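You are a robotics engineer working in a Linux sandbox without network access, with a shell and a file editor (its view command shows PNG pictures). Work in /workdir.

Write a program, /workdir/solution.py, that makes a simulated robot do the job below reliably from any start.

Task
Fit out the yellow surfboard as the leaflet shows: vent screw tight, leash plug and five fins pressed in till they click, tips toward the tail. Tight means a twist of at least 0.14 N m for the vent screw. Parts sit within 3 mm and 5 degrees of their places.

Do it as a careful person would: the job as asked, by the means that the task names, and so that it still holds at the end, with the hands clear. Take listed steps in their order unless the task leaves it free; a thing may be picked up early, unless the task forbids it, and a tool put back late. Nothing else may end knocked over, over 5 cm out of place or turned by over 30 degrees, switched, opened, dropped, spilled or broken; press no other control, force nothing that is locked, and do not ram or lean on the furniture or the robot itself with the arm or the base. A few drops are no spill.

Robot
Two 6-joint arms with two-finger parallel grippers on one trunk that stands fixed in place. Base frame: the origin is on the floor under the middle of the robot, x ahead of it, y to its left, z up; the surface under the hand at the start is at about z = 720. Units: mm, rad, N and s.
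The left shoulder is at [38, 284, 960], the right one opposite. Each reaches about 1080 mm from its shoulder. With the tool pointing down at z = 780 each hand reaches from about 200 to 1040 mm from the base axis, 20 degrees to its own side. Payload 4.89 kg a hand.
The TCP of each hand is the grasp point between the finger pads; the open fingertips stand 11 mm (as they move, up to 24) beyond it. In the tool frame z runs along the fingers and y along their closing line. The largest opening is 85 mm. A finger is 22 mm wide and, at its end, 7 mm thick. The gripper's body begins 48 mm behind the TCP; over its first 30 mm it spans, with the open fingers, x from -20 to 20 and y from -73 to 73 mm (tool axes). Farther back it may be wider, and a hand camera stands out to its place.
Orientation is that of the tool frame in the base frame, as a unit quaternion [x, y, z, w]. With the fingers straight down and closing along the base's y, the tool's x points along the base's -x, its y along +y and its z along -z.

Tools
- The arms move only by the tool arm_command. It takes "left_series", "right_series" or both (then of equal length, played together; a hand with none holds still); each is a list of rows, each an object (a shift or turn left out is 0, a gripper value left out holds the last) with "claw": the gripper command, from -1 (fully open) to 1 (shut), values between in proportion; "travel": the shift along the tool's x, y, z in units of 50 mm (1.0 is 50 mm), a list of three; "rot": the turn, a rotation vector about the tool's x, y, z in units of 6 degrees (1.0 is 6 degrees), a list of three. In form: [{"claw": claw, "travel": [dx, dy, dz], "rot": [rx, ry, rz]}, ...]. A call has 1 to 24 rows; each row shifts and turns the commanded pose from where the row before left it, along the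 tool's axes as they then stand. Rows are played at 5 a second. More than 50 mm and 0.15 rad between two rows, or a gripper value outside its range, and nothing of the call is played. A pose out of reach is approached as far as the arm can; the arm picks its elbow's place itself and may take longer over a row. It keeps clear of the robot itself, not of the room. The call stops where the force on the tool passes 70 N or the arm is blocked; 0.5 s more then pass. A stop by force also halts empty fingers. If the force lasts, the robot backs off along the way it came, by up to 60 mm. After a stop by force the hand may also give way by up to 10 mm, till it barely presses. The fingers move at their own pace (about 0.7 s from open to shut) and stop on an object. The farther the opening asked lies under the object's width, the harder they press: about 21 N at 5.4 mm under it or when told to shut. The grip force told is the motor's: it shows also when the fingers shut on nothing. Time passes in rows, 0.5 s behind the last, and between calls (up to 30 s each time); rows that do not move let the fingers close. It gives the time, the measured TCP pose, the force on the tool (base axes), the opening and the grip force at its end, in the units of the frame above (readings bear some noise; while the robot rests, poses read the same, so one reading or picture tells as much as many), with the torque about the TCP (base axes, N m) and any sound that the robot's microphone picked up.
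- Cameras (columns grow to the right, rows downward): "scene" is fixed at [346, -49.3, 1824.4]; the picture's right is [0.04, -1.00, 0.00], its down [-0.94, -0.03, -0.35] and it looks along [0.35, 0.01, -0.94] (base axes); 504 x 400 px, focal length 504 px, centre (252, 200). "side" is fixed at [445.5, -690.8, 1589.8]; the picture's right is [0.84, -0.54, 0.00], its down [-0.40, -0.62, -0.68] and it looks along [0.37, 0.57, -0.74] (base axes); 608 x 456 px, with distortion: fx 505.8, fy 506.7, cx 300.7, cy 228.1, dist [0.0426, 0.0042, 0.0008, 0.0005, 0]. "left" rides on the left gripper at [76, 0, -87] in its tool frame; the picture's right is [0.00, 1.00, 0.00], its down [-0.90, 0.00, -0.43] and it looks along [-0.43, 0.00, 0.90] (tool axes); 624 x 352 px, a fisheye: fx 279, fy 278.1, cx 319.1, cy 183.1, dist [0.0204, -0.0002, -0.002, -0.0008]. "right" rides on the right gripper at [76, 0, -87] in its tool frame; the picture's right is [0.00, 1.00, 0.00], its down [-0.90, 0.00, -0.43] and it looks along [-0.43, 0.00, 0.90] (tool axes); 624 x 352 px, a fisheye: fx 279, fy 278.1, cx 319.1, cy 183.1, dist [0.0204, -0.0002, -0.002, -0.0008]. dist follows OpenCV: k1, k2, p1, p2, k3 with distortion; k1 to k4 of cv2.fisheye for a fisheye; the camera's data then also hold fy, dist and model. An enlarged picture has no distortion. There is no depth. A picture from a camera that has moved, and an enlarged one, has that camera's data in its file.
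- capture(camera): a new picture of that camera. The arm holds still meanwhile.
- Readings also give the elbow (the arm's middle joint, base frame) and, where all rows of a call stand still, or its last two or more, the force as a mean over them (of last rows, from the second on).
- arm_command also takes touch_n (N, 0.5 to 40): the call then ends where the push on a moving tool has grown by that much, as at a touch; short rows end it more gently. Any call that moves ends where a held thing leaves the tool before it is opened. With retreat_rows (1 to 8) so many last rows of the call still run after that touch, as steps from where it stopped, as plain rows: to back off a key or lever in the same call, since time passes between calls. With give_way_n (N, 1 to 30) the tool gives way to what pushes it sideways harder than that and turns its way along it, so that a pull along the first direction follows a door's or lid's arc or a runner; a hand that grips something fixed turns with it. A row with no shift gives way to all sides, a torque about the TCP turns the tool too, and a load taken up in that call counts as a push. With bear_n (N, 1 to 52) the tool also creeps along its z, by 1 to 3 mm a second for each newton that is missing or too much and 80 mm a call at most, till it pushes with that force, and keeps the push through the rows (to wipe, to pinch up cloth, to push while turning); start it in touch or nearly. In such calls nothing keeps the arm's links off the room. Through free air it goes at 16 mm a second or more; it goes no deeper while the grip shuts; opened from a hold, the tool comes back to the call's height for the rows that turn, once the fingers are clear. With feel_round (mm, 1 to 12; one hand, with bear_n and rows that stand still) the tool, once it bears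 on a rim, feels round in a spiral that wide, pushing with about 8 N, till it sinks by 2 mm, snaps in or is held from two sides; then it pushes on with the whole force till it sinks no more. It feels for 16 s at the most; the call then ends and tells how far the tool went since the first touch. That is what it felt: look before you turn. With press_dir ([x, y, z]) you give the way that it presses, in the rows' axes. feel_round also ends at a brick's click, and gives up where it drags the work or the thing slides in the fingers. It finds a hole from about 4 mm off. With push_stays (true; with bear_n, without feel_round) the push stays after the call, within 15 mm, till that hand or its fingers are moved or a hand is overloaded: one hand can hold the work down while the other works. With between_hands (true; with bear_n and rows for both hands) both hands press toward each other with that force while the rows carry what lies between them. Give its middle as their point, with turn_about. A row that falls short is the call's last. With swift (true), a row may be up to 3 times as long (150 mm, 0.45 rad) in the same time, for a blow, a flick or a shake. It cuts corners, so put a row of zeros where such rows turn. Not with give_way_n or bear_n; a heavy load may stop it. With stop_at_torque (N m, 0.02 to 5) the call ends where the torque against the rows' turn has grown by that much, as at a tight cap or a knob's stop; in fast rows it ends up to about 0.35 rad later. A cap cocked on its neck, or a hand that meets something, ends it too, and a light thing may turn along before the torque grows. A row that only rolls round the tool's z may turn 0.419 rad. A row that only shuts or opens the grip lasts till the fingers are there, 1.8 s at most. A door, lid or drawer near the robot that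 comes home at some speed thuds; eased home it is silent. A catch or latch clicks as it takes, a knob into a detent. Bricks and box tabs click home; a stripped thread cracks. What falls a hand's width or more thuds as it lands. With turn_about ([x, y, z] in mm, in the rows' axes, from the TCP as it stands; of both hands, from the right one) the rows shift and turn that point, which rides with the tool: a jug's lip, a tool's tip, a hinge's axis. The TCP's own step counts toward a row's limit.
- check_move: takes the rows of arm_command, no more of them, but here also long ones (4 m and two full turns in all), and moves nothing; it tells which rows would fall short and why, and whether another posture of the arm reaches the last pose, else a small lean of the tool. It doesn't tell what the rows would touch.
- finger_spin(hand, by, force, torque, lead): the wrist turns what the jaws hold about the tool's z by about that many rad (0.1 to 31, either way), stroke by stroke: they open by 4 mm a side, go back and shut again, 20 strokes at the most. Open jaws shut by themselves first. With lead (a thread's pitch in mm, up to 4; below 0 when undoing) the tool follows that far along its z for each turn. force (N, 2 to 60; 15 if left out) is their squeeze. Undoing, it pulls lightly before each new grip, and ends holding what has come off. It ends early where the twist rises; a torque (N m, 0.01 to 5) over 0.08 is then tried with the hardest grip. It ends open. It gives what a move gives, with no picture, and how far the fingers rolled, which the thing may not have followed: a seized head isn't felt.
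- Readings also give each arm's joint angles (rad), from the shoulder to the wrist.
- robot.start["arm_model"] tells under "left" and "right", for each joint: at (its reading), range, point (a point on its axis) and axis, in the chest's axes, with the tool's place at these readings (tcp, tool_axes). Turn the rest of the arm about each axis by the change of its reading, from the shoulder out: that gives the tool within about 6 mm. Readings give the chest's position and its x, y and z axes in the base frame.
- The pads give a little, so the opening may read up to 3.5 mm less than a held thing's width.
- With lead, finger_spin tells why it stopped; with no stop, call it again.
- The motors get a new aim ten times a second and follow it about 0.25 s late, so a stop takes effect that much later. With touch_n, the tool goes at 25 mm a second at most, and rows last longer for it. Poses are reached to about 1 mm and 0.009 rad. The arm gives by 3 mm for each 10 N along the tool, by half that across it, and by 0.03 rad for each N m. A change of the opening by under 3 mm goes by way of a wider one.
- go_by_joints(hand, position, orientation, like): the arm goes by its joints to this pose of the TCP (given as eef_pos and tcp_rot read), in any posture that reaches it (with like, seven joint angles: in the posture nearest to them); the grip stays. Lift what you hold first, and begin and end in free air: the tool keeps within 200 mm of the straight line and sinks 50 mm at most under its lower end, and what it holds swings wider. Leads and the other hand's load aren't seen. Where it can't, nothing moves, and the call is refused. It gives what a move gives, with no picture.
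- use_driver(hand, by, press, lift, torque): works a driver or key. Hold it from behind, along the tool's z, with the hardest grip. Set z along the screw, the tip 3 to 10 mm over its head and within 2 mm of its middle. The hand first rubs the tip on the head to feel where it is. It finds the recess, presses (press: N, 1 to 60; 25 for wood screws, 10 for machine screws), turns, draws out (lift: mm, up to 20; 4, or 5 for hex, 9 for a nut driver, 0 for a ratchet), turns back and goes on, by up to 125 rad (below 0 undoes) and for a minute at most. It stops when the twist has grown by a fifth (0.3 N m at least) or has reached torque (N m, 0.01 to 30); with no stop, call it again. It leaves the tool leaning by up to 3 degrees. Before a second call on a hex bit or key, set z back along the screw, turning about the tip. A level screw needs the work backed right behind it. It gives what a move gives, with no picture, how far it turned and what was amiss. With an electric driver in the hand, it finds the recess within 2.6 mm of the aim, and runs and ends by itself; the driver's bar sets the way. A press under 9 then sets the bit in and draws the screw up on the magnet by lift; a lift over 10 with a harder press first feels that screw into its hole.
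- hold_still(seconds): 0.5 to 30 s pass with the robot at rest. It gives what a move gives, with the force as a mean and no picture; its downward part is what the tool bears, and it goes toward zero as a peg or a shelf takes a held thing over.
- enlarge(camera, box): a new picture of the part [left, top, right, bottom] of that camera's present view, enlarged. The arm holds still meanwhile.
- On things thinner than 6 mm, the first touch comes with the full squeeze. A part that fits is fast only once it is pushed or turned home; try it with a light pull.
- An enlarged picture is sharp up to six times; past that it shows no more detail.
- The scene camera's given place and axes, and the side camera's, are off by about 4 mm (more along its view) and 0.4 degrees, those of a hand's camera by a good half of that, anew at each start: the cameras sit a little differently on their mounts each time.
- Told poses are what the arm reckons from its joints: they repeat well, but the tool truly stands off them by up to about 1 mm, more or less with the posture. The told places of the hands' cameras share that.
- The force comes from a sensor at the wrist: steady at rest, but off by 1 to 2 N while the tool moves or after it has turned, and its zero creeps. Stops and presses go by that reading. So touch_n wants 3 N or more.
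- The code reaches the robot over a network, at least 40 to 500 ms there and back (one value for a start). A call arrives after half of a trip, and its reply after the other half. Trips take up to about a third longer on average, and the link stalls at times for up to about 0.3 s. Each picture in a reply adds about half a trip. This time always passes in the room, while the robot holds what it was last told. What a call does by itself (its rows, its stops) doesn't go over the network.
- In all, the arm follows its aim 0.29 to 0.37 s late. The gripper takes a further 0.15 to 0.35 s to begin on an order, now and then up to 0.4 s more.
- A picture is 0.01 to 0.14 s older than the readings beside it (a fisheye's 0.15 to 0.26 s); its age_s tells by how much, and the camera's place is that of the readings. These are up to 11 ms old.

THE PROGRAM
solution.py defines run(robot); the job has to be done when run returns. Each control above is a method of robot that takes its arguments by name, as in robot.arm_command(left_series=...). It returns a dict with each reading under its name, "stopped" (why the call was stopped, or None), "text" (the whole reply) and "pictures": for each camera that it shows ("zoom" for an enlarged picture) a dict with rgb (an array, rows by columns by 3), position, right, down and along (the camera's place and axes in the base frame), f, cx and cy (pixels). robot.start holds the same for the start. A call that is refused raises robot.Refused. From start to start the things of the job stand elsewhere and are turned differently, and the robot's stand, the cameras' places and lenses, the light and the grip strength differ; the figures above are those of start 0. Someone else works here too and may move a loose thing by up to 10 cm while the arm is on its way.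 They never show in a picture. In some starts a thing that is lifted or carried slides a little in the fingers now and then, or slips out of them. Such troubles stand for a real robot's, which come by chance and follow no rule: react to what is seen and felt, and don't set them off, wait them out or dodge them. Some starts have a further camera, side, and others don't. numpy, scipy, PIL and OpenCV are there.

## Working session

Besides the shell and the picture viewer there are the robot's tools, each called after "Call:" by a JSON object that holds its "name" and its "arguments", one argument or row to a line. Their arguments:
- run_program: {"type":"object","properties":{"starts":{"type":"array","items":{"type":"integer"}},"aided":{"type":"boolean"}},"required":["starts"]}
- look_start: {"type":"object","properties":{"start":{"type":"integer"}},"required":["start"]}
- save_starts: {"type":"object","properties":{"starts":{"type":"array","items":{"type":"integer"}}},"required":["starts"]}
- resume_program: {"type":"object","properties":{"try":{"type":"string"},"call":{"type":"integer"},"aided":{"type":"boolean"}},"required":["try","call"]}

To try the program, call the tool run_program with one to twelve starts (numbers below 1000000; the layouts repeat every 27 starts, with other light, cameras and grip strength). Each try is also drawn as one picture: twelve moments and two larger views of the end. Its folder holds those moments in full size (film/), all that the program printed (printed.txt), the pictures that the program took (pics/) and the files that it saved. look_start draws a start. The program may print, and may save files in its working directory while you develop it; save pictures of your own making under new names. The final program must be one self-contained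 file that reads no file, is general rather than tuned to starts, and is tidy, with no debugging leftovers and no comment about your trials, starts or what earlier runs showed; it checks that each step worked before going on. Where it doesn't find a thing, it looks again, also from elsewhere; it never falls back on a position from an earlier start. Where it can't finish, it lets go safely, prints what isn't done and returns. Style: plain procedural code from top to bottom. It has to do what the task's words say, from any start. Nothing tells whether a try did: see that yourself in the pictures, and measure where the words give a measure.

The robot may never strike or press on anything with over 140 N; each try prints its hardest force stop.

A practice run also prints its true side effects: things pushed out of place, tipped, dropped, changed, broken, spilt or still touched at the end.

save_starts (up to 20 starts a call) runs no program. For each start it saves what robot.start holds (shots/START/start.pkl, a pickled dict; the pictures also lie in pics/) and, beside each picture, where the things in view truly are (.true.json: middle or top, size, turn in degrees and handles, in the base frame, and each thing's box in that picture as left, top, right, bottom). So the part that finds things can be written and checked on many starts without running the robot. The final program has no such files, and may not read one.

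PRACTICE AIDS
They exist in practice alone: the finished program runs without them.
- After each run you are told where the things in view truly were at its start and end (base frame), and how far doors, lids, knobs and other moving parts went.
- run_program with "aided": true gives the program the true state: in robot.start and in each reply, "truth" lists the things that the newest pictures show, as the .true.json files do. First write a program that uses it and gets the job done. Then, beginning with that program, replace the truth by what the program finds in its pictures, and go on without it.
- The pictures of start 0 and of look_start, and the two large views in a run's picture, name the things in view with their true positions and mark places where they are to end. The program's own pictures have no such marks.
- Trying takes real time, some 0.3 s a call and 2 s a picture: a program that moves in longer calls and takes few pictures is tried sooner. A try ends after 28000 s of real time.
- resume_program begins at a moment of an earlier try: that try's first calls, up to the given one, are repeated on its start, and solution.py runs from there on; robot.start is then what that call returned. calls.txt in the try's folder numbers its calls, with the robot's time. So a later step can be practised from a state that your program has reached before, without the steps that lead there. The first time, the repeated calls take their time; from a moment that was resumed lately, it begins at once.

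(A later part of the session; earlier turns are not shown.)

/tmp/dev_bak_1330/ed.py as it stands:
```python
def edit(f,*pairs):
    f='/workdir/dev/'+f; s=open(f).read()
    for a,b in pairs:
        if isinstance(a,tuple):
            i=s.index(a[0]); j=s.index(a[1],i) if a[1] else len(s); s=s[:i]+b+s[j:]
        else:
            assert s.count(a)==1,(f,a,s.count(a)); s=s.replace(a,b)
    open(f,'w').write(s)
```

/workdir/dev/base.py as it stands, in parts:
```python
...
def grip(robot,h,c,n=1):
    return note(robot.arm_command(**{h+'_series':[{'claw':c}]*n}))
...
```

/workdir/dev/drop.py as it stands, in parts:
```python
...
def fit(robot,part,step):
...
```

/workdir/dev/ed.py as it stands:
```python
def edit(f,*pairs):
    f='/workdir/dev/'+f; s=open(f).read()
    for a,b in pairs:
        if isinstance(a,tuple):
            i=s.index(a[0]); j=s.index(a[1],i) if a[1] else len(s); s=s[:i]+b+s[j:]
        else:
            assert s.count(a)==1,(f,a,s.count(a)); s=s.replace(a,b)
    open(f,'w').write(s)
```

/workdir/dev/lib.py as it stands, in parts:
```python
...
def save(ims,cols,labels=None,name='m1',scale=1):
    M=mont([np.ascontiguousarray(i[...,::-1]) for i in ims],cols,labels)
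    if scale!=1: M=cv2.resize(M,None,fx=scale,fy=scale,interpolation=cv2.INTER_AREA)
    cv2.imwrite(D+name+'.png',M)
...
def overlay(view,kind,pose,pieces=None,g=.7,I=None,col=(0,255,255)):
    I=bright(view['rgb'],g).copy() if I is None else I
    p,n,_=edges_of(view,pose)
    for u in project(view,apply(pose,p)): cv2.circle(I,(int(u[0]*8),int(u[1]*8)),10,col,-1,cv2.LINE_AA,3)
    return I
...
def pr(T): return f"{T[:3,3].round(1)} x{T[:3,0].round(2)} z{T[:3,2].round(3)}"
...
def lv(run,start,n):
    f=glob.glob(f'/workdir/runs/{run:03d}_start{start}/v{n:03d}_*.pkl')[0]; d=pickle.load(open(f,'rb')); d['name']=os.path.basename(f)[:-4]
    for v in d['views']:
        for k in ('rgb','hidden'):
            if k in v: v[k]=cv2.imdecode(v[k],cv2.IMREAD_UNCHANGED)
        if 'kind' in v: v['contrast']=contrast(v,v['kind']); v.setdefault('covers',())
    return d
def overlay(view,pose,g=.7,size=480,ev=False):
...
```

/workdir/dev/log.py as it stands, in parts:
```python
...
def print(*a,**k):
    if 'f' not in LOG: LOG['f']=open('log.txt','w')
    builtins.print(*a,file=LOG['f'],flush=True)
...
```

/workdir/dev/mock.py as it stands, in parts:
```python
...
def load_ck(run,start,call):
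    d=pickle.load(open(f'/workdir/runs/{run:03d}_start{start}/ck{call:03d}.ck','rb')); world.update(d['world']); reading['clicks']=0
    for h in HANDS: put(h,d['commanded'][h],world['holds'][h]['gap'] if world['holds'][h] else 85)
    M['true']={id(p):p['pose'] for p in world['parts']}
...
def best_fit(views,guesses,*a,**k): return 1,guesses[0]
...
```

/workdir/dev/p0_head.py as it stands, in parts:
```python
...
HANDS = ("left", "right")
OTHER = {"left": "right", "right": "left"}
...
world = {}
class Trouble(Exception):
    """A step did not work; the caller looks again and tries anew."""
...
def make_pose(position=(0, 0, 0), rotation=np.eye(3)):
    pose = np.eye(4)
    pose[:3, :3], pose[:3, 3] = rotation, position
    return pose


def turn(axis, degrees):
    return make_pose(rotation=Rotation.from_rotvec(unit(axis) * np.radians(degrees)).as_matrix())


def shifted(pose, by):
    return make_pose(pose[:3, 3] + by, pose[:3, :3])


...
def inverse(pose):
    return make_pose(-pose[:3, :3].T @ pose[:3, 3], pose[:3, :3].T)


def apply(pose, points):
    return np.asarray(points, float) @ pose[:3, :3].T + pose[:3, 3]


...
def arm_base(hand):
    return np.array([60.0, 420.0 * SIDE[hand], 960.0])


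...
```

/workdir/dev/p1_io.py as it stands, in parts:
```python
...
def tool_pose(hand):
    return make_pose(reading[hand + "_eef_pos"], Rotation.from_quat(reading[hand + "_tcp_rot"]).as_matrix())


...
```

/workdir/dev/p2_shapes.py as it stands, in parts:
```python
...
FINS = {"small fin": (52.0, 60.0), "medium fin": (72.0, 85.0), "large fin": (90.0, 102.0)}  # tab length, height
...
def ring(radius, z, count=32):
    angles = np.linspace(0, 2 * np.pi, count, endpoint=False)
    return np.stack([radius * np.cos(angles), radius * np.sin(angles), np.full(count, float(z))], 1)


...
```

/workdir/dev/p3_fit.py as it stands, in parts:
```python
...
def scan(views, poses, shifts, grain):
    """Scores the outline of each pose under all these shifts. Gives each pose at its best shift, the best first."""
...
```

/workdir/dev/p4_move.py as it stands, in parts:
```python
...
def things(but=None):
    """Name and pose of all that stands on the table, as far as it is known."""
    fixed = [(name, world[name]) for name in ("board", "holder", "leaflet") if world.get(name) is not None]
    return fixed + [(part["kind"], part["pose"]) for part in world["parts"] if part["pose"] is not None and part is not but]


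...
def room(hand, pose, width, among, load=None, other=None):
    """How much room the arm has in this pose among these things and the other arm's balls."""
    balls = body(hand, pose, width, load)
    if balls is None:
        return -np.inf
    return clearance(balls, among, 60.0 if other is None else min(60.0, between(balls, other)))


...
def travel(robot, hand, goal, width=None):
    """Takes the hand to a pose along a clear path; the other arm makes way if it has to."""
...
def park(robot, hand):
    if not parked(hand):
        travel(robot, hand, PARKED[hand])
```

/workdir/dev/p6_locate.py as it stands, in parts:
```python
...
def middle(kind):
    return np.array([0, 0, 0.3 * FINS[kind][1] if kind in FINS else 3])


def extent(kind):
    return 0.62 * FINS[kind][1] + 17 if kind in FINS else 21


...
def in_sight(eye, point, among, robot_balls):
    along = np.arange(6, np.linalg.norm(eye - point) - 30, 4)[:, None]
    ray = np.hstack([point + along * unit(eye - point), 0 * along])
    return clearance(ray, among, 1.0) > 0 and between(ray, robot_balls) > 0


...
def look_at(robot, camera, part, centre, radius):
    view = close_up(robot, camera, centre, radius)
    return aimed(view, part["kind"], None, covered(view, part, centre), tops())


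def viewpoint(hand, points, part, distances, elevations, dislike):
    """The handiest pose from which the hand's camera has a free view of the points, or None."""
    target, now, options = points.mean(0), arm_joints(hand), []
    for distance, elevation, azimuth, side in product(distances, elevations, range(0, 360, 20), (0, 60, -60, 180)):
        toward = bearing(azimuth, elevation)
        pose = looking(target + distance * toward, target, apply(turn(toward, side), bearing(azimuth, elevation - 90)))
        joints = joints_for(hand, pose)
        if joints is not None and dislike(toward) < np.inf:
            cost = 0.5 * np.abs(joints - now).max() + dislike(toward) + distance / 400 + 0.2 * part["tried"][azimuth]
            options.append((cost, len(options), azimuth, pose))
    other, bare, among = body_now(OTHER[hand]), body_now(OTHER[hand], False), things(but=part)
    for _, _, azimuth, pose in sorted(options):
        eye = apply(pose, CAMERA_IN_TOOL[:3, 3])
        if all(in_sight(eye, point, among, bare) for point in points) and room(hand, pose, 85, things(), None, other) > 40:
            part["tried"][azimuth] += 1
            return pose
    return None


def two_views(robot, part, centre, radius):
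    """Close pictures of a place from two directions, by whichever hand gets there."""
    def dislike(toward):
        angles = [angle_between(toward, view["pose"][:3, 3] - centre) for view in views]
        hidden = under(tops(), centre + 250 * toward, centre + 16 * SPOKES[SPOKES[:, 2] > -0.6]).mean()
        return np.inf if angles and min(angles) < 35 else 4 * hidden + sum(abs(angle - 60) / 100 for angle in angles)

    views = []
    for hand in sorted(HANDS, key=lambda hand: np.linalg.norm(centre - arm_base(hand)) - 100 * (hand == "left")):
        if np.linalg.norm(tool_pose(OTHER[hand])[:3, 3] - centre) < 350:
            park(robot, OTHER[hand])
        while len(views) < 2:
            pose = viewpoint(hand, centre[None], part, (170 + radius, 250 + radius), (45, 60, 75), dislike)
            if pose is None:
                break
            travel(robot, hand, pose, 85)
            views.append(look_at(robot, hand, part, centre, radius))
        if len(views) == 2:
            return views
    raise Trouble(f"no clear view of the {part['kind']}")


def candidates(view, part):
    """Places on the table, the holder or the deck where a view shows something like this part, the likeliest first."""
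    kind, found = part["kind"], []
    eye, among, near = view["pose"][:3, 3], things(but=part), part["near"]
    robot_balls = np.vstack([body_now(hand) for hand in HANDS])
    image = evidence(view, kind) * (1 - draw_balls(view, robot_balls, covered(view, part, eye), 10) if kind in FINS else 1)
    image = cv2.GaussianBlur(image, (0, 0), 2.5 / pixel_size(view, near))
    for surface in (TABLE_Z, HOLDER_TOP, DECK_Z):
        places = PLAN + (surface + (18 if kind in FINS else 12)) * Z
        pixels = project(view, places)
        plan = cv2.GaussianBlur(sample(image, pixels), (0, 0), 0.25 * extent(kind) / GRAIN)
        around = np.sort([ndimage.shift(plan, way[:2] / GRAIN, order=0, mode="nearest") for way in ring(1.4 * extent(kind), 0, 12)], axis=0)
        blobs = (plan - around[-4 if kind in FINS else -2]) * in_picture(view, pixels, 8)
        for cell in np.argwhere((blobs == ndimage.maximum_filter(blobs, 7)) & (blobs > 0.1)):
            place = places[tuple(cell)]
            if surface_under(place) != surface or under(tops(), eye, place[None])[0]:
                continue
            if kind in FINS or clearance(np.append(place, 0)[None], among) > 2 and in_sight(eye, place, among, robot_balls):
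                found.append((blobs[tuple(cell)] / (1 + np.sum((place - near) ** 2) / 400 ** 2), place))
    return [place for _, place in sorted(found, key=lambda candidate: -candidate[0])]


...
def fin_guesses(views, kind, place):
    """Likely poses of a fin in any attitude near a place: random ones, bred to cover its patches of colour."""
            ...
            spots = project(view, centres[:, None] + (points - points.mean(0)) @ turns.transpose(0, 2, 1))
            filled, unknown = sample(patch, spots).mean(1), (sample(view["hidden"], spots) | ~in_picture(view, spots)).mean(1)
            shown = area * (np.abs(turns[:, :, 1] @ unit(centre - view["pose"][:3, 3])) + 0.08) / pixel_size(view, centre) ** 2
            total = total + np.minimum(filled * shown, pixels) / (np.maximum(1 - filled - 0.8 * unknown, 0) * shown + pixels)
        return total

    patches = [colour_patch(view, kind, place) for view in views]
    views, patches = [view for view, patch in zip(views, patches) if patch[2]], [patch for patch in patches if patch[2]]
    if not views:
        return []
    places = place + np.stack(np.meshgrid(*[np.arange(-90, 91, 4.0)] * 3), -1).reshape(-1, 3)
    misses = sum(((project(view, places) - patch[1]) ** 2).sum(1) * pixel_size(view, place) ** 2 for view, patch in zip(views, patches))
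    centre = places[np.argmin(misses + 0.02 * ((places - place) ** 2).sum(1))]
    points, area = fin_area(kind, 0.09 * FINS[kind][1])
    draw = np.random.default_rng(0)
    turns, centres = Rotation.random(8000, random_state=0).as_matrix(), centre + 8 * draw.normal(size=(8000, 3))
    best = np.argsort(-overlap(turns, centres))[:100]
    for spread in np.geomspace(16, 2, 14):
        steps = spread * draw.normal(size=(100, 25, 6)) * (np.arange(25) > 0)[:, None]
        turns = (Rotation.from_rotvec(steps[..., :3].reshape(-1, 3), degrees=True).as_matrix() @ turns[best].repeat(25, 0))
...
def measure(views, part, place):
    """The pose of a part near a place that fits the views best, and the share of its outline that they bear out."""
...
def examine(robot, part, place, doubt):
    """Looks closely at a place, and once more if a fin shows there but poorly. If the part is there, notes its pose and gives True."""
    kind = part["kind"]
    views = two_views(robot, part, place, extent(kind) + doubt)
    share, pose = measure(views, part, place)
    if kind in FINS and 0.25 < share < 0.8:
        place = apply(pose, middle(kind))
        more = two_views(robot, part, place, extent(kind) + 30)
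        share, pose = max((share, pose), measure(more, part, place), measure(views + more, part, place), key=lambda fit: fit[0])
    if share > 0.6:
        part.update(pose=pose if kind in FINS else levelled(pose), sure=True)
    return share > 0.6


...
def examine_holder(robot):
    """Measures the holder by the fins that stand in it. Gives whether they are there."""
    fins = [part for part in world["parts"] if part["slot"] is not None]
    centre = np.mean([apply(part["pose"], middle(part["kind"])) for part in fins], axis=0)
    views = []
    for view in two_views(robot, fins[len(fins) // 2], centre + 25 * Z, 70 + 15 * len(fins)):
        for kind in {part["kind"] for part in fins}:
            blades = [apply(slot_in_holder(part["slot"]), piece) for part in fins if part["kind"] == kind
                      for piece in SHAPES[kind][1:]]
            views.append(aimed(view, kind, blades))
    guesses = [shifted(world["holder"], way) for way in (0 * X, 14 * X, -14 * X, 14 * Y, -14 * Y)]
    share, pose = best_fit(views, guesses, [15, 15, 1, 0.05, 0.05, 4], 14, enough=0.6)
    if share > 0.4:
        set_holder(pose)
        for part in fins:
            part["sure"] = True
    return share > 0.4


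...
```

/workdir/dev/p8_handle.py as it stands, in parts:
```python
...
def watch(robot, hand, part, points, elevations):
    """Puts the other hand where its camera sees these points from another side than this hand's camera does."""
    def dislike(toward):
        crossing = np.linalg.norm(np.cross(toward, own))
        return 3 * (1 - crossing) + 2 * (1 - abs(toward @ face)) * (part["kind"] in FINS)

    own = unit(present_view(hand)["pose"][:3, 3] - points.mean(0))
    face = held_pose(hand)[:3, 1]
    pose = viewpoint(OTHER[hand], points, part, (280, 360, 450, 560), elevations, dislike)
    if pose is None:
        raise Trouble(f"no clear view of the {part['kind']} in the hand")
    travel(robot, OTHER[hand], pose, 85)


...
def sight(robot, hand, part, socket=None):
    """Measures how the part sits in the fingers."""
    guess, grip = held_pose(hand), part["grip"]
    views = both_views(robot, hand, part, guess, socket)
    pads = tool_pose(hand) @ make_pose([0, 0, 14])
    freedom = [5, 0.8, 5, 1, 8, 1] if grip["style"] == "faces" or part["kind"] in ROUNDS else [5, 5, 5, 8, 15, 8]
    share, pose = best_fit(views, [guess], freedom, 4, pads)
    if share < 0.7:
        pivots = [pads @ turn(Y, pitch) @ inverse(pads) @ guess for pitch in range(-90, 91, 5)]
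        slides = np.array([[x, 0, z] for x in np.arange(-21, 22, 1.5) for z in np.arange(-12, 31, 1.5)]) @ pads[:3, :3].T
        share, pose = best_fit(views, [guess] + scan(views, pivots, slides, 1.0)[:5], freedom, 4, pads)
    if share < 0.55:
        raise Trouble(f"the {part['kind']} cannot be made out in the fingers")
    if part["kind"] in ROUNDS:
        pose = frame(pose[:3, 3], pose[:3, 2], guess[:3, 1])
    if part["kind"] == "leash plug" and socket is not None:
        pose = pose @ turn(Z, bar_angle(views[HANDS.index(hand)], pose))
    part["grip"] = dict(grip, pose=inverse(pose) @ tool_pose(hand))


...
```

```bash
cd /workdir/dev; sed -i "s/world\['holds'\]\[h\]\['gap'\] if/world['holds'][h]['grip']['width'] if/; s/world.update(d\['world'\]); reading\['clicks'\]=0/world.update(d['world']); reading['clicks']=0; [p.setdefault('misses',0) for p in world['parts']]/" mock.py; python3 - <<'E'
from ed import edit
edit('p6_locate.py',
('''def viewpoint(hand, points, part, distances, elevations, dislike):
    """The handiest pose from which the hand's camera has a free view of the points, or None."""''',
'''def viewpoint(hand, points, share, part, distances, elevations, dislike):
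    """The handiest pose from which the hand's camera has a free view of this share of the points, or None."""'''),
('''        if all(in_sight(eye, point, among, bare) for point in points) and room(hand, pose, 85, things(), None, other) > 40:
''','''        if (room(hand, pose, 85, things(), None, other) > 40
                and np.mean([in_sight(eye, point, among, bare) for point in points]) >= share):
'''),
('''    """Close pictures of a place from two directions, by whichever hand gets there."""''','''    """Close pictures of a place from two directions, by whichever hand gets there; none if the place cannot be seen."""'''),
(('''    views = []
    for hand in sorted(HANDS, key=lambda hand: np.linalg.norm(centre''','def candidates'),
'''    views, hands = [], sorted(HANDS, key=lambda hand: np.linalg.norm(centre - arm_base(hand)) - 100 * (hand == "left"))
    ways = (centre[None], 1, (45, 60, 75)), (centre + ring(0.5 * extent(part["kind"]), 0, 8), 0.25, (30, 45, 60, 75))
    for (points, share, elevations), hand in product(ways, hands):
        if np.linalg.norm(tool_pose(OTHER[hand])[:3, 3] - centre) < 350:
            park(robot, OTHER[hand])
        while len(views) < 2:
            pose = viewpoint(hand, points, share, part, (170 + radius, 250 + radius), elevations, dislike)
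            if pose is None:
                break
            travel(robot, hand, pose, 85)
            views.append(look_at(robot, hand, part, centre, radius))
        if len(views) == 2:
            return views
    return []


'''),
('''    share, pose = measure(views, part, place)
    if kind in FINS and 0.25''','''    share, pose = measure(views, part, place) if views else (0, None)
    if kind in FINS and 0.25'''),
('''        share, pose = max((share, pose), measure(more, part, place), measure(views + more, part, place), key=lambda fit: fit[0])
''','''        fits = [measure(some, part, place) for some in (more, views + more) if more]
        share, pose = max([(share, pose)] + fits, key=lambda fit: fit[0])
'''),
('''    guesses = [shifted(world["holder"], way) for way in (0 * X, 14 * X, -14 * X, 14 * Y, -14 * Y)]
''','''    if not views:
        raise Trouble("no clear view of the fin holder")
    guesses = [shifted(world["holder"], way) for way in (0 * X, 14 * X, -14 * X, 14 * Y, -14 * Y)]
'''))
edit('p8_handle.py',('viewpoint(OTHER[hand], points, part,','viewpoint(OTHER[hand], points, 1, part,'))
E
cd /workdir/runs; grep -n -B3 -A14 "is not in the holder" 024_start90/log.txt | cut -c1-230 | head -70
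```

```text
249-[1193s #354]   fit v064_examine_holder share 0.31 [795.4, -184.2, 742.5] yaw-70 tilt0.0 vs guess [-9.6, 5.8, 0.5] [0.0, 0.0, -0.4] 0.8s  TRUE [([845.0, -156.0, 786.0], -69.0, 4)]
250-[1216s #361]   fit v065_examine_holder share 0.33 [807.8, -192.4, 743.3] yaw-69 tilt0.0 vs guess [-7.2, -7.4, 1.3] [0.0, -0.0, 1.3] 0.7s  TRUE [([845.0, -156.0, 786.0], -69.0, 4)]
251-[1235s #368]   fit v066_examine_holder share 0.24 [860.9, -173.0, 742.3] yaw-67 tilt0.0 vs guess [10.9, 2.0, 0.3] [-0.0, 0.0, 3.1] 1.1s  TRUE [([845.0, -156.0, 786.0], -69.0, 4)]
252:Setback: the large fin is not in the holder.
253-[1235s #368] -- step 5 large fin real 2854s
254-[1242s #370]   candidates scene large fin [[905.0, -130.0, 760.0]]  TRUE [([898.0, -136.0, 786.0], -69.0, 4), ([845.0, -156.0, 786.0], -69.0, 4)]
255-[1250s #374]   fit v067_measure share 0.36 [909.0, -94.7, 741.4] yaw102 tilt137.0 vs guess [-3.4, 21.1, 81.0] [154.4, 8.7, -20.6] 0.8s  TRUE [([898.0, -136.0, 786.0], -69.0, 4)]
256-[1250s #374]   fit v068_measure share 0.00 None vs guess   0.1s 
257-Setback: no clear view of the large fin.
258-[1258s #375] -- step 5 large fin real 2884s
259-[1258s #376]   candidates scene large fin [[905.0, -130.0, 760.0]]  TRUE [([898.0, -136.0, 786.0], -69.0, 4), ([845.0, -156.0, 786.0], -69.0, 4)]
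260-[1266s #380]   fit v069_measure share 0.74 [893.4, -133.3, 741.7] yaw-70 tilt4.0 vs guess [-5.5, -8.3, -18.1] [150.3, 68.8, 7.5] 0.6s  TRUE [([898.0, -136.0, 786.0], -69.0, 4)]
261-[1266s #380]   fit v070_measure share 0.15 [877.9, -156.7, 746.3] yaw-34 tilt90.1 vs guess [0.8, 0.0, 0.8] [-0.1, -0.0, 0.7] 0.1s  TRUE [([898.0, -136.0, 786.0], -69.0, 4)]
262-[1274s #384]   fit v071_measure share 0.44 [902.4, -135.4, 737.4] yaw-80 tilt11.6 vs guess [-6.0, -0.9, 4.7] [8.6, 13.1, 1.8] 0.7s  TRUE [([898.0, -136.0, 786.0], -69.0, 4)]
263-[1274s #384]   fit v072_measure share 0.25 [913.1, -158.5, 744.0] yaw-158 tilt89.9 vs guess [1.2, -0.5, -1.5] [0.1, 0.1, -0.7] 0.1s  TRUE [([898.0, -136.0, 786.0], -69.0, 4)]
264-[1274s #384]   fit v073_measure share 0.72 [894.3, -132.5, 741.9] yaw-69 tilt3.6 vs guess [-13.5, 4.3, 13.6] [16.5, 20.1, 10.0] 1.4s  TRUE [([898.0, -136.0, 786.0], -69.0, 4)]
265-[1274s #384]   fit v074_measure share 0.15 [866.9, -143.6, 746.2] yaw-67 tilt89.9 vs guess [-1.2, 0.7, 0.7] [-0.0, -0.1, -0.8] 0.2s  TRUE [([845.0, -156.0, 786.0], -69.0, 4)]
266-[1274s #384] grip large fin left faces w6 cost 3.1 tilt 32 at [-36.9, 0.0, 19.1] 2.2s
--
328-[1589s #476]   fit v095_examine_holder share 0.17 [809.4, -202.9, 742.7] yaw-69 tilt0.0 vs guess [-0.6, -12.9, 0.7] [0.0, -0.0, 3.4] 0.9s  TRUE [([848.0, -156.0, 786.0], -69.0, 0)]
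329-[1612s #483]   fit v096_examine_holder share 0.11 [866.6, -163.6, 742.2] yaw-65 tilt0.0 vs guess [1.6, 6.4, 0.2] [0.0, 0.0, 3.8] 0.6s  TRUE [([848.0, -156.0, 786.0], -69.0, 0)]
330-[1633s #490]   fit v097_examine_holder share 0.17 [837.7, -189.8, 742.4] yaw-75 tilt0.0 vs guess [-17.3, -4.8, 0.4] [0.0, -0.0, 0.6] 0.8s  TRUE [([848.0, -156.0, 786.0], -69.0, 0)]
331:Setback: the large fin is not in the holder.
332-[1633s #490] -- step 6 large fin real 3603s
333-[1640s #492]   candidates scene large fin [[955.0, -145.0, 760.0]]  TRUE [([945.0, -156.0, 740.0], -72.0, 73), ([848.0, -156.0, 786.0], -69.0, 0)]
334-[1649s #496]   fit v098_measure share 0.53 [929.4, -102.7, 657.2] yaw-85 tilt52.2 vs guess [-59.7, -3.6, -25.8] [-20.1, 143.7, 20.2] 0.6s  TRUE [([945.0, -156.0, 740.0], -72.0, 73)]
335-[1649s #496]   fit v099_measure share 0.07 [921.4, -100.6, 721.9] yaw-95 tilt90.1 vs guess [-1.6, 1.8, -1.6] [-0.0, 0.1, -2.9] 0.1s  TRUE [([945.0, -156.0, 740.0], -72.0, 73)]
336-Setback: no clear view of the large fin.
337-[1656s #497] -- step 6 large fin real 3639s
338-[1656s #498]   candidates scene large fin [[955.0, -145.0, 760.0]]  TRUE [([945.0, -156.0, 740.0], -72.0, 73), ([848.0, -156.0, 786.0], -69.0, 0)]
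339-[1665s #502]   fit v100_measure share 0.83 [984.4, -139.0, 726.7] yaw-73 tilt73.2 vs guess [0.4, 3.3, -2.8] [-3.7, -2.6, 1.9] 0.1s  TRUE [([945.0, -156.0, 740.0], -72.0, 73)]
340-[1665s #502]   fit v101_measure share 0.93 [983.0, -139.5, 724.8] yaw-73 tilt90.0 vs guess [-2.7, -0.9, 1.3] [0.0, -0.0, -0.1] 0.1s  TRUE [([945.0, -156.0, 740.0], -72.0, 73)]
341-[1665s #502] drag large fin right [989.7, -130.6, 753.1] yaw32 tilt160.0 [35.0, -197.0, 0.0] 11.9s
342-[1693s #506]    follow right 3 STOP  F[-0.0, 0.0, -1.0] gap 0.0 24.1N clicks 3 
343-[1698s #507]    follow right FEEL   F[0.0, 3.0, 6.0] gap 0.0 23.9N clicks 3 
344-[1700s #508] -- step 6 large fin real 3719s
345-[1706s #512]   fit v102_measure share 0.97 [1017.3, -332.7, 723.9] yaw-74 tilt91.4 vs guess [-1.1, 2.0, 1.9] [1.2, -1.1, -1.3] 0.1s  TRUE [([977.0, -349.0, 723.0], -73.0, 91)]
```

```bash
cd /workdir/runs; grep -n -B3 "cannot be made out" 024_start{86,101,83}/log.txt | grep fit | cut -c1-200 | head -30; sed -n '/DROPPED vent/,/FITTED 0/p' 024_start101/log.txt | cut -c1-220 | head -70
```

```text
024_start86/log.txt-393-[1882s #647]   fit v162_sight share 0.22 [679.1, 204.5, 898.7] yaw40 tilt90.5 vs guess [-1.2, -1.2, -0.9] [3.0, -2.6, -0.0] 0.1s  TRUE [([704.0, 178.0, 900.0], 21.0, 80)]
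024_start86/log.txt-394-[1882s #647]   fit v163_sight share 0.40 [728.0, 197.1, 924.4] yaw36 tilt124.4 vs guess [47.7, -8.6, 24.9] [30.9, 30.8, -51.7] 0.7s  TRUE [([704.0, 178.0, 900.0], 21.0, 80)]
024_start86/log.txt-400-[1892s #651]   fit v164_sight share 0.23 [679.4, 204.9, 898.7] yaw41 tilt90.7 vs guess [-0.6, -0.4, -1.1] [2.4, -2.2, -0.5] 0.1s  TRUE [([704.0, 178.0, 900.0], 22.0, 81)]
024_start86/log.txt-401-[1892s #651]   fit v165_sight share 0.40 [728.3, 195.8, 925.1] yaw40 tilt125.3 vs guess [48.4, -9.5, 25.3] [30.5, 33.7, -50.7] 0.6s  TRUE [([704.0, 178.0, 900.0], 22.0, 81)]
024_start86/log.txt-407-[1904s #655]   fit v166_sight share 0.27 [680.5, 207.0, 898.9] yaw39 tilt90.6 vs guess [-0.7, 0.3, -1.2] [2.7, -1.9, -1.3] 0.1s  TRUE [([705.0, 179.0, 901.0], 21.0, 80)]
024_start86/log.txt-408-[1904s #655]   fit v167_sight share 0.44 [730.4, 198.7, 926.3] yaw41 tilt123.7 vs guess [49.1, -8.0, 26.1] [29.5, 34.5, -50.7] 0.7s  TRUE [([705.0, 179.0, 901.0], 21.0, 80)]
024_start86/log.txt-414-[1914s #659]   fit v168_sight share 0.22 [677.7, 205.1, 900.1] yaw38 tilt87.6 vs guess [-2.6, -0.6, -0.3] [0.1, -4.0, 0.1] 0.1s  TRUE [([704.0, 178.0, 901.0], 21.0, 80)]
024_start86/log.txt-415-[1914s #659]   fit v169_sight share 0.29 [718.1, 190.8, 911.7] yaw46 tilt126.0 vs guess [37.8, -14.9, 11.4] [37.5, 44.1, -63.0] 0.6s  TRUE [([704.0, 178.0, 901.0], 21.0, 80)]
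024_start101/log.txt-319-[1235s #409]   fit v075_sight share 0.27 [771.8, 19.7, 898.6] yaw104 tilt84.2 vs guess [-0.4, 1.3, -1.4] [4.6, -4.2, 2.7] 0.1s  TRUE [([803.0, 39.0, 903.0], 80.0, 78)]
024_start101/log.txt-320-[1235s #409]   fit v076_sight share 0.32 [763.0, 23.1, 903.5] yaw121 tilt101.2 vs guess [-9.3, 4.8, 3.5] [-11.4, 10.6, -41.5] 0.8s  TRUE [([803.0, 39.0, 903.0], 80.0, 78)]
024_start101/log.txt-326-[1248s #413]   fit v077_sight share 0.26 [772.9, 19.8, 900.2] yaw112 tilt88.9 vs guess [-0.6, 1.7, -0.0] [-0.8, -1.7, 0.2] 0.1s  TRUE [([804.0, 39.0, 903.0], 80.0, 78)]
024_start101/log.txt-327-[1248s #413]   fit v078_sight share 0.54 [772.4, 49.6, 902.5] yaw99 tilt95.7 vs guess [-1.1, 31.4, 2.2] [-8.8, 5.1, -40.9] 0.7s  TRUE [([804.0, 39.0, 903.0], 80.0, 78)]
024_start101/log.txt-333-[1259s #417]   fit v079_sight share 0.26 [772.4, 20.2, 899.6] yaw113 tilt89.4 vs guess [0.1, 1.8, -0.4] [-0.8, -1.1, 0.4] 0.1s  TRUE [([803.0, 38.0, 903.0], 79.0, 78)]
024_start101/log.txt-334-[1259s #417]   fit v080_sight share 0.51 [773.5, 51.5, 902.9] yaw98 tilt97.5 vs guess [1.1, 33.2, 2.8] [-5.8, 7.3, -42.4] 0.6s  TRUE [([803.0, 38.0, 903.0], 79.0, 78)]
024_start101/log.txt-403-[1455s #497]   fit v096_sight share 0.29 [770.3, 37.5, 906.1] yaw92 tilt93.2 vs guess [-0.1, 6.1, 6.2] [-7.9, 3.4, -2.4] 0.1s  TRUE [([797.0, 24.0, 890.0], 75.0, 59)]
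024_start101/log.txt-404-[1455s #497]   fit v097_sight share 0.29 [770.3, 37.5, 906.1] yaw92 tilt93.2 vs guess [-0.1, 6.1, 6.2] [-7.9, 3.4, -2.4] 0.6s  TRUE [([797.0, 24.0, 890.0], 75.0, 59)]
024_start101/log.txt-410-[1462s #501]   fit v098_sight share 0.26 [770.9, 35.4, 905.2] yaw92 tilt93.6 vs guess [1.4, 5.0, 5.7] [-6.0, 3.8, -2.1] 0.2s  TRUE [([797.0, 23.0, 889.0], 75.0, 59)]
024_start101/log.txt-411-[1462s #501]   fit v099_sight share 0.26 [770.9, 35.4, 905.2] yaw92 tilt93.6 vs guess [1.4, 5.0, 5.7] [-6.0, 3.8, -2.1] 0.7s  TRUE [([797.0, 23.0, 889.0], 75.0, 59)]
024_start101/log.txt-417-[1471s #505]   fit v100_sight share 0.18 [770.5, 31.6, 903.3] yaw93 tilt90.3 vs guess [0.1, 0.4, 2.9] [-4.1, 0.3, 2.9] 0.1s  TRUE [([797.0, 23.0, 890.0], 75.0, 58)]
024_start101/log.txt-418-[1471s #505]   fit v101_sight share 0.32 [809.2, 82.0, 935.9] yaw100 tilt119.9 vs guess [38.8, 50.7, 35.5] [-11.2, 36.4, -34.5] 0.5s  TRUE [([797.0, 23.0, 890.0], 75.0, 58)]
024_start101/log.txt-424-[1478s #509]   fit v102_sight share 0.16 [770.5, 30.8, 902.8] yaw93 tilt90.6 vs guess [0.9, -0.4, 2.4] [-2.9, 0.7, 2.5] 0.1s  TRUE [([797.0, 23.0, 890.0], 75.0, 58)]
024_start101/log.txt-425-[1478s #509]   fit v103_sight share 0.29 [822.5, 77.5, 924.3] yaw107 tilt122.2 vs guess [52.9, 46.3, 23.9] [-16.8, 45.9, -44.5] 0.6s  TRUE [([797.0, 23.0, 890.0], 75.0, 58)]
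024_start101/log.txt-432-[1488s #513]   fit v104_sight share 0.16 [771.4, 31.6, 902.0] yaw93 tilt91.7 vs guess [1.0, 0.4, 2.9] [-2.9, 1.7, 1.7] 0.1s  TRUE [([797.0, 23.0, 888.0], 75.0, 58)]
024_start101/log.txt-433-[1488s #513]   fit v105_sight share 0.19 [765.3, 20.1, 885.5] yaw85 tilt85.9 vs guess [-5.1, -11.1, -13.5] [-1.1, -4.0, -0.8] 0.8s  TRUE [([797.0, 23.0, 888.0], 75.0, 58)]
024_start101/log.txt-439-[1496s #517]   fit v106_sight share 0.16 [770.0, 35.8, 904.4] yaw91 tilt91.9 vs guess [0.3, 5.0, 3.8] [-6.1, 2.2, -1.9] 0.1s  TRUE [([797.0, 23.0, 890.0], 75.0, 58)]
024_start101/log.txt-440-[1496s #517]   fit v107_sight share 0.20 [764.8, 21.9, 887.6] yaw85 tilt89.9 vs guess [-4.9, -8.9, -13.1] [-2.1, 0.1, -4.5] 0.8s  TRUE [([797.0, 23.0, 890.0], 75.0, 58)]
024_start101/log.txt-446-[1505s #521]   fit v108_sight share 0.16 [770.5, 30.2, 903.7] yaw96 tilt92.7 vs guess [0.6, -0.7, 4.3] [0.2, 2.9, 2.9] 0.2s  TRUE [([797.0, 23.0, 888.0], 75.0, 57)]
024_start101/log.txt-447-[1505s #521]   fit v109_sight share 0.19 [764.9, 21.9, 886.3] yaw85 tilt88.9 vs guess [-5.0, -9.0, -13.1] [-3.1, -0.9, -3.9] 0.8s  TRUE [([797.0, 23.0, 888.0], 75.0, 57)]
024_start83/log.txt-280-[1237s #397]   fit v057_sight share 0.13 [741.9, 65.7, 882.2] yaw-10 tilt46.1 vs guess [-0.4, 0.4, -0.6] [0.8, -0.3, 0.7] 0.1s  TRUE [([750.0, 77.0, 909.0], -7.0, 11)]
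024_start83/log.txt-281-[1237s #397]   fit v058_sight share 0.44 [743.6, 72.7, 879.6] yaw-10 tilt13.2 vs guess [1.3, 7.5, -3.2] [34.4, -8.5, -5.5] 0.6s  TRUE [([750.0, 77.0, 909.0], -7.0, 11)]
[125s #47] DROPPED vent screw row 13/16 [831.0, 222.0, 840.0]
Setback: the vent screw left the fingers.
[128s #49] -- step 0 vent screw real 263s
[132s #51]   candidates scene vent screw [[800.0, 160.0, 794.0], [810.0, -140.0, 754.0], [760.0, -145.0, 754.0], [830.0, -230.0, 754.0]]  TRUE [([806.0, 162.0, 794.0], 85.0, 0)]
[142s #55]   fit v007_measure share 0.88 [805.9, 164.6, 793.3] yaw0 tilt2.9 vs guess [-0.1, 0.1, 0.3] [2.7, 1.1, 0.0] 0.8s  TRUE [([806.0, 162.0, 794.0], 85.0, 0)]
[142s #55]   fit v008_measure share 0.82 [806.0, 164.4, 793.3] yaw2 tilt0.3 vs guess [-0.0, -0.1, 0.3] [0.3, -0.0, 2.1] 0.8s  TRUE [([806.0, 162.0, 794.0], 85.0, 0)]
[142s #55] grip vent screw left axial w27 cost 0.1 tilt 0 at [0.0, 0.0, 14.7] 1.2s
[153s #58]   confirm v009_confirm share 0.89 [0.6, 0.3, -0.2]  TRUE [([806.0, 162.0, 794.0], 85.0, 0)]
[156s #60]    follow left 5   F[-0.0, 0.0, 0.0] gap 43.2 0.0N clicks 0 
[161s #62]    follow left 9   F[0.0, -0.0, -1.0] gap 28.1 38.6N clicks 0 
[161s #62]   holds left  F[0.0, -0.0, -1.0] gap 28.1 38.6N clicks 0
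[161s #62] -- step 0 vent screw real 335s
[161s #62] insert left vent screw
[171s #64]   watch from [45.0, -250.0, 118.0] 1.1s
[171s #66]   reg [('l', [-1.0, -0.3], 0.87), ('r', [0.3, -0.4], 0.82)]
[171s #66]   fit v010_sight share 0.86 [834.1, 221.6, 812.5] yaw-0 tilt1.2 vs guess [3.1, 0.7, -0.3] [-0.1, 1.1, -0.0] 0.1s  TRUE [([833.0, 220.0, 815.0], 166.0, 2)]
Setback: the vent screw sits badly in the fingers.
[171s #66] -- step 0 vent screw real 360s
[171s #66] set_down left vent screw
[184s #69]    follow left 4 STOP  F[0.0, -1.0, 1.0] gap 28.1 39.0N clicks 0 
[187s #71] -- step 0 vent screw real 382s
[193s #75]   fit v011_measure share 0.91 [774.6, 29.0, 793.2] yaw0 tilt2.8 vs guess [-1.0, 0.3, 0.4] [-0.9, -2.4, 19.9] 0.8s  TRUE [([774.0, 27.0, 795.0], 146.0, 0)]
[193s #75]   fit v012_measure share 0.88 [774.2, 29.0, 793.2] yaw5 tilt0.2 vs guess [-1.3, 0.4, 0.2] [-0.1, -0.2, 5.1] 0.7s  TRUE [([774.0, 27.0, 795.0], 146.0, 0)]
[193s #75] grip vent screw left axial w27 cost 0.1 tilt 0 at [0.0, 0.0, 14.7] 1.1s
[204s #78]   confirm v013_confirm share 0.95 [1.3, -1.0, -0.5]  TRUE [([774.0, 27.0, 795.0], 146.0, 0)]
[208s #80]    follow left 5   F[1.0, 0.0, -1.0] gap 43.2 0.0N clicks 0 
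[211s #82]    follow left 9   F[0.0, 0.0, -0.0] gap 28.1 39.1N clicks 0 
[211s #82]   holds left  F[0.0, 0.0, -0.0] gap 28.1 39.1N clicks 0
[211s #82] -- step 0 vent screw real 425s
[211s #82] insert left vent screw
[218s #83]    follow left  STOP  F[3.0, 4.0, 4.0] gap 0.0 30.0N clicks 0 ['stopped in row 23 (left hand): the held thing left the tool; the commanded pose is now the measured one']
Setback: the vent screw left the fingers.
[218s #83] -- step 0 vent screw real 433s
[222s #85]   candidates scene vent screw [[820.0, 180.0, 794.0], [810.0, -145.0, 754.0], [760.0, -145.0, 754.0], [830.0, -230.0, 754.0]]  TRUE [([826.0, 180.0, 794.0], -104.0, 0)]
[232s #89]   fit v014_measure share 0.92 [827.5, 182.1, 792.9] yaw-0 tilt3.1 vs guess [0.0, -0.9, -0.1] [1.2, -2.8, 0.0] 0.8s  TRUE [([826.0, 180.0, 794.0], -104.0, 0)]
[232s #89]   fit v015_measure share 0.90 [827.2, 182.0, 793.0] yaw-4 tilt0.1 vs guess [-0.3, -1.0, -0.0] [0.0, -0.1, -3.9] 0.7s  TRUE [([826.0, 180.0, 794.0], -104.0, 0)]
[232s #89] grip vent screw left axial w27 cost 0.1 tilt 0 at [0.0, 0.0, 14.7] 1.4s
[241s #92]   confirm v016_confirm share 0.97 [-0.0, -0.5, 0.0]  TRUE [([826.0, 180.0, 794.0], -104.0, 0)]
[245s #94]    follow left 5   F[-0.0, -1.0, 0.0] gap 43.2 0.0N clicks 0 
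[249s #96]    follow left 9   F[0.0, -0.0, -1.0] gap 28.1 39.0N clicks 0 
[249s #96]   holds left  F[0.0, -0.0, -1.0] gap 28.1 39.0N clicks 0
[249s #96] -- step 0 vent screw real 478s
[249s #96] insert left vent screw
[261s #98]   watch from [-45.0, -251.0, 117.0] 1.1s
[261s #100]   reg [('l', [-0.9, 0.0], 0.84), ('r', [-0.3, -0.0], 0.82)]
[261s #100]   fit v017_sight share 0.85 [832.7, 221.5, 813.4] yaw-30 tilt2.2 vs guess [1.8, 0.7, 0.6] [1.0, 1.7, -0.0] 0.1s  TRUE [([832.0, 220.0, 814.0], 33.0, 1)]
[263s #103]   reg [('l', [-1.0, -0.1], 0.87), ('r', [-0.4, -0.1], 0.82)]
[263s #103]   fit v018_sight share 0.89 [831.7, 221.1, 801.4] yaw-30 tilt0.5 vs guess [0.7, 0.1, -0.5] [-0.3, -0.3, 0.0] 0.1s  TRUE [([831.0, 219.0, 803.0], 33.0, 3)]
Setback: the vent screw sits badly in the fingers.
[263s #103] -- step 0 vent screw real 509s
[263s #103] set_down left vent screw
[276s #106]    follow left 4 STOP  F[-0.0, -0.0, 1.0] gap 28.1 38.3N clicks 0 
[279s #108] -- step 0 vent screw real 531s
[287s #112]   fit v019_measure share 0.81 [790.5, 147.7, 793.8] yaw-20 tilt3.1 vs guess [-0.4, -1.0, 0.8] [2.9, -1.2, -0.0] 1.1s  TRUE [([790.0, 146.0, 795.0], 43.0, 0)]
[287s #112]   fit v020_measure share 0.77 [790.3, 147.3, 793.6] yaw-7 tilt0.0 vs guess [0.9, 0.1, 0.6] [-0.0, -0.0, -6.8] 0.8s  TRUE [([790.0, 146.0, 795.0], 43.0, 0)]
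[287s #112] grip vent screw left axial w27 cost 0.1 tilt 0 at [0.0, 0.0, 14.7] 2.6s
[301s #115]   confirm v021_confirm share 0.82 [-0.2, 0.2, -0.1]  TRUE [([790.0, 146.0, 795.0], 43.0, 0)]
[304s #117]    follow left 5   F[-0.0, 1.0, -1.0] gap 43.6 0.0N clicks 0 
[308s #119]    follow left 9   F[-0.0, 0.0, -0.0] gap 27.6 38.0N clicks 0 
[308s #119]   holds left  F[-0.0, 0.0, -0.0] gap 27.6 38.0N clicks 0
[308s #119] -- step 0 vent screw real 583s
[308s #119] insert left vent screw
[318s #121]   watch from [127.0, -217.0, 119.0] 1.3s
[318s #123]   reg [('l', [-0.9, -0.0], 0.87), ('r', [0.8, -0.5], 0.77)]
[318s #123]   fit v022_sight share 0.88 [832.5, 222.3, 811.8] yaw-0 tilt1.9 vs guess [1.1, 0.7, -0.4] [-0.2, -1.9, 0.1] 0.1s  TRUE [([832.0, 221.0, 813.0], 27.0, 1)]
[319s #126]   reg [('l', [-0.9, -0.1], 0.93), ('r', [0.8, -0.7], 0.45)]
[319s #126]   fit v023_sight share 0.90 [830.7, 221.4, 802.2] yaw-0 tilt3.7 vs guess [-0.5, 0.3, -0.1] [-0.0, 3.7, 0.1] 0.1s  TRUE [([830.0, 220.0, 804.0], 27.0, 2)]
[321s #127]   lined up left off [0.3, 0.2, 13.8] F[0.0, -1.0, -0.0] gap 27.6 39.4N clicks 0
[323s #128]    follow left 4 STOP off [-0.2, 0.3, 8.9] F[-0.0, -0.0, 0.0] gap 27.6 38.8N clicks 0 
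[391s #129]   spin off [-1.6, -2.0, 3.6] F[-5.0, -3.0, -3.0] gap 41.6 0.1N clicks 0 ['fingers rolled: 18.5', 'strokes: 7']
```

```bash
cd /workdir/dev; cat > t26.py <<'E'
exec(open('/workdir/dev/lib.py').read())
import time
ims=[];L=[]
for it in ((24,86,162),(24,101,75),(24,101,96),(24,83,57)):
    d=lv(*it); V=d['views']; k=V[0]['kind']; g=d['guesses'][0]; t=time.time()
    s,p=best_fit(V,fin_guesses(V,k,apply(g,middle(k))),[15]*6,8,enough=.8)
    print(it,round(s,2),pr(p),round(time.time()-t,1))
    for v in V: ims.append(overlay(v,p,size=360)); L.append(f'{it[1]} {s:.2f}')
save(ims,4,L)
E
python3 t26.py
```

```text
(24, 86, 162) 0.41 [672.7 212.3 896.5] x[ 0.55  0.32 -0.77] z[ 0.29 -0.94 -0.17] 2.8
(24, 101, 75) 0.6 [763.5  19.8 899.6] x[ 0.03  0.34 -0.94] z[0.96 0.24 0.11] 2.6
(24, 101, 96) 0.29 [768.6  19.7 889.5] x[ 0.2   0.98 -0.  ] z[ 0.97 -0.2  -0.1 ] 3.1
(24, 83, 57) 0.52 [746.9  93.1 872.4] x[1.   0.07 0.01] z[-0.   -0.17  0.98] 2.5
```

View /workdir/dev/m1.png

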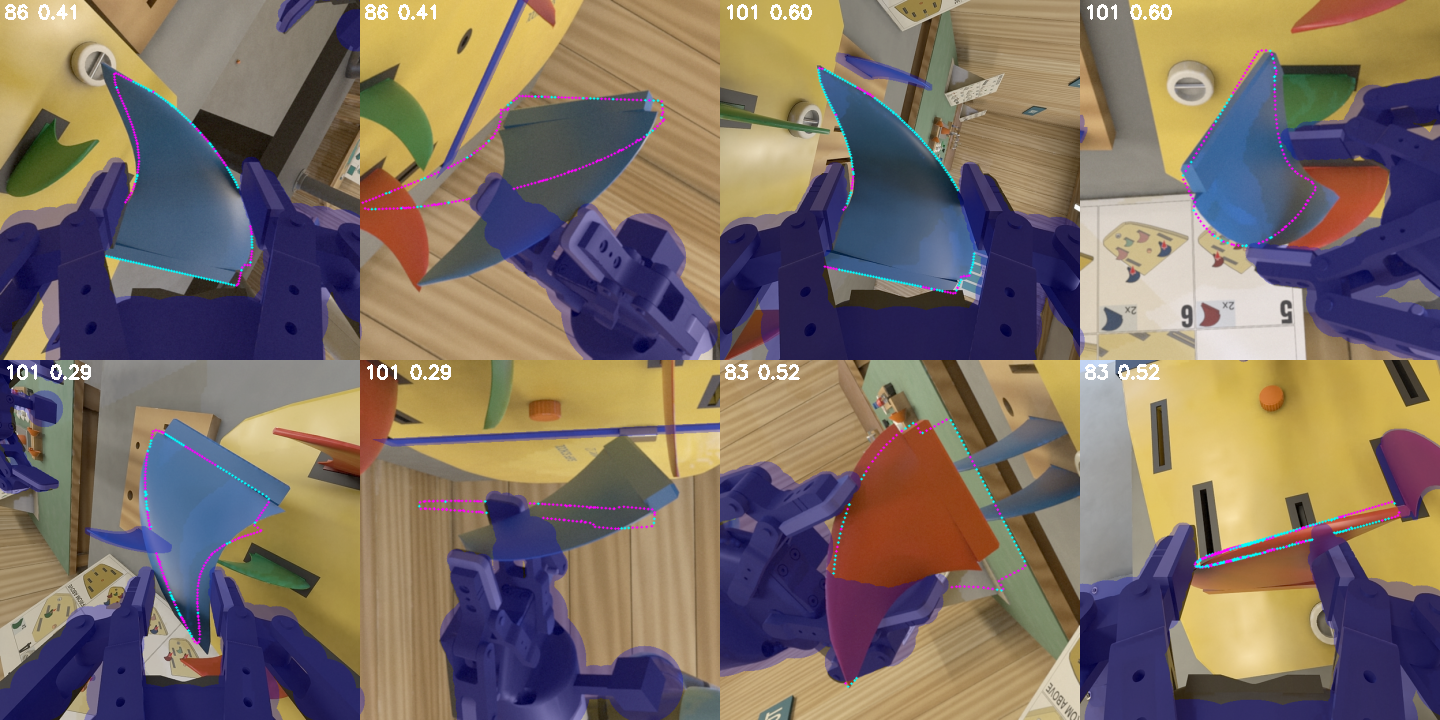

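```bash
cd /workdir/dev; cat > t26.py <<'E'
exec(open('/workdir/dev/lib.py').read())
import time
ims=[];L=[]
for it,h in (((24,86,162),'left'),((24,101,75),'left'),((24,101,96),'left'),((24,83,57),'right')):
    d=lv(*it); V=d['views']; k=V[0]['kind']; g=d['guesses'][0]; t=time.time()
    pads=d['tools'][h]@make_pose([0,0,14]); freedom=[5,5,5,8,15,8]
    pivots=[pads@turn(Y,p)@turn(Z,tw)@turn(X,r)@inverse(pads)@g for p in range(-72,73,8) for tw in (-14,-7,0,7,14) for r in (-10,0,10)]
    slides=np.array([[x,y,z] for x in np.arange(-21,22,3) for y in (-4,0,4) for z in np.arange(-21,22,3)])@pads[:3,:3].T
    s,p=best_fit(V,scan(V,pivots,slides,2.0)[:8],freedom,6,pads)
    rel=inverse(pads)@p@inverse(g)@pads
    print(it,round(s,2),rel[:3,3].round(),Rotation.from_matrix(rel[:3,:3]).as_euler('YZX',degrees=True).round(),round(time.time()-t,1))
    for v in V: ims.append(overlay(v,p,size=360)); L.append(f'{it[1]} {s:.2f}')
save(ims,4,L)
E
python3 t26.py
```

```text
(24, 86, 162) 0.63 [-9.  6. -1.] [-1. 14. -0.] 7.0
(24, 101, 75) 0.87 [-9.  7. -6.] [-1. 13. -1.] 6.9
(24, 101, 96) 0.85 [23. -5.  6.] [-28.  20.  -5.] 6.7
(24, 83, 57) 0.8 [ -9.  -4. -10.] [37. -8. -0.] 9.3
```

```bash
cd /workdir/dev; python3 - <<'E'
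from ed import edit
edit('p8_handle.py',
(('''    freedom = [5, 0.8, 5, 1, 8, 1] if grip''','''    if share < 0.55:'''),
'''    pinched = part["kind"] in FINS and grip["style"] != "faces"
    freedom, grain, sways = ([5, 5, 5, 8, 15, 8], 2, np.linspace(-7, 7, 5)) if pinched else ([5, 0.8, 5, 1, 8, 1], 1, [0])
    share, pose = best_fit(views, [guess], freedom, 4, pads)
    if share < 0.7:
        pivots = [pads @ turn(Y, pitch) @ turn(Z, 2.5 * sway) @ inverse(pads) @ guess
                  for pitch in range(-90, 91, 5 * grain) for sway in sways]
        slides = np.array(list(product(np.arange(-21, 22, 1.5 * grain), sways, np.arange(-12, 31, 1.5 * grain)))) @ pads[:3, :3].T
        share, pose = best_fit(views, [guess] + scan(views, pivots, slides, grain)[:6], freedom, 2 + 2 * grain, pads)
'''))
E
cat > t26.py <<'E'
exec(open('/workdir/dev/lib.py').read())
import time
_bf=best_fit
def best_fit(*a,**k):
    r=_bf(*a,**k); print(round(r[0],2),end=' '); return r
for it,h in (((24,86,162),'left'),((24,86,168),'left'),((24,101,75),'left'),((24,101,96),'left'),((24,101,104),'left'),((24,83,57),'right')):
    d=lv(*it); V=d['views']; k=V[0]['kind']; g=d['guesses'][0]; t=time.time()
    tool_pose=lambda hand:d['tools'][hand]; held_pose=lambda hand:g; both_views=lambda *a:V
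    try: sight(None,h,dict(kind=k,grip=dict(style='edges')))
    except Trouble as e: print(e,end='')
    print(it,round(time.time()-t,1))
E
python3 t26.py
```

```text
0.22 0.63 (24, 86, 162) 4.1
0.22 0.65 (24, 86, 168) 4.0
0.27 0.87 (24, 101, 75) 4.7
0.29 0.86 (24, 101, 96) 4.0
0.16 0.87 (24, 101, 104) 3.1
0.13 0.8 (24, 83, 57) 3.2
```

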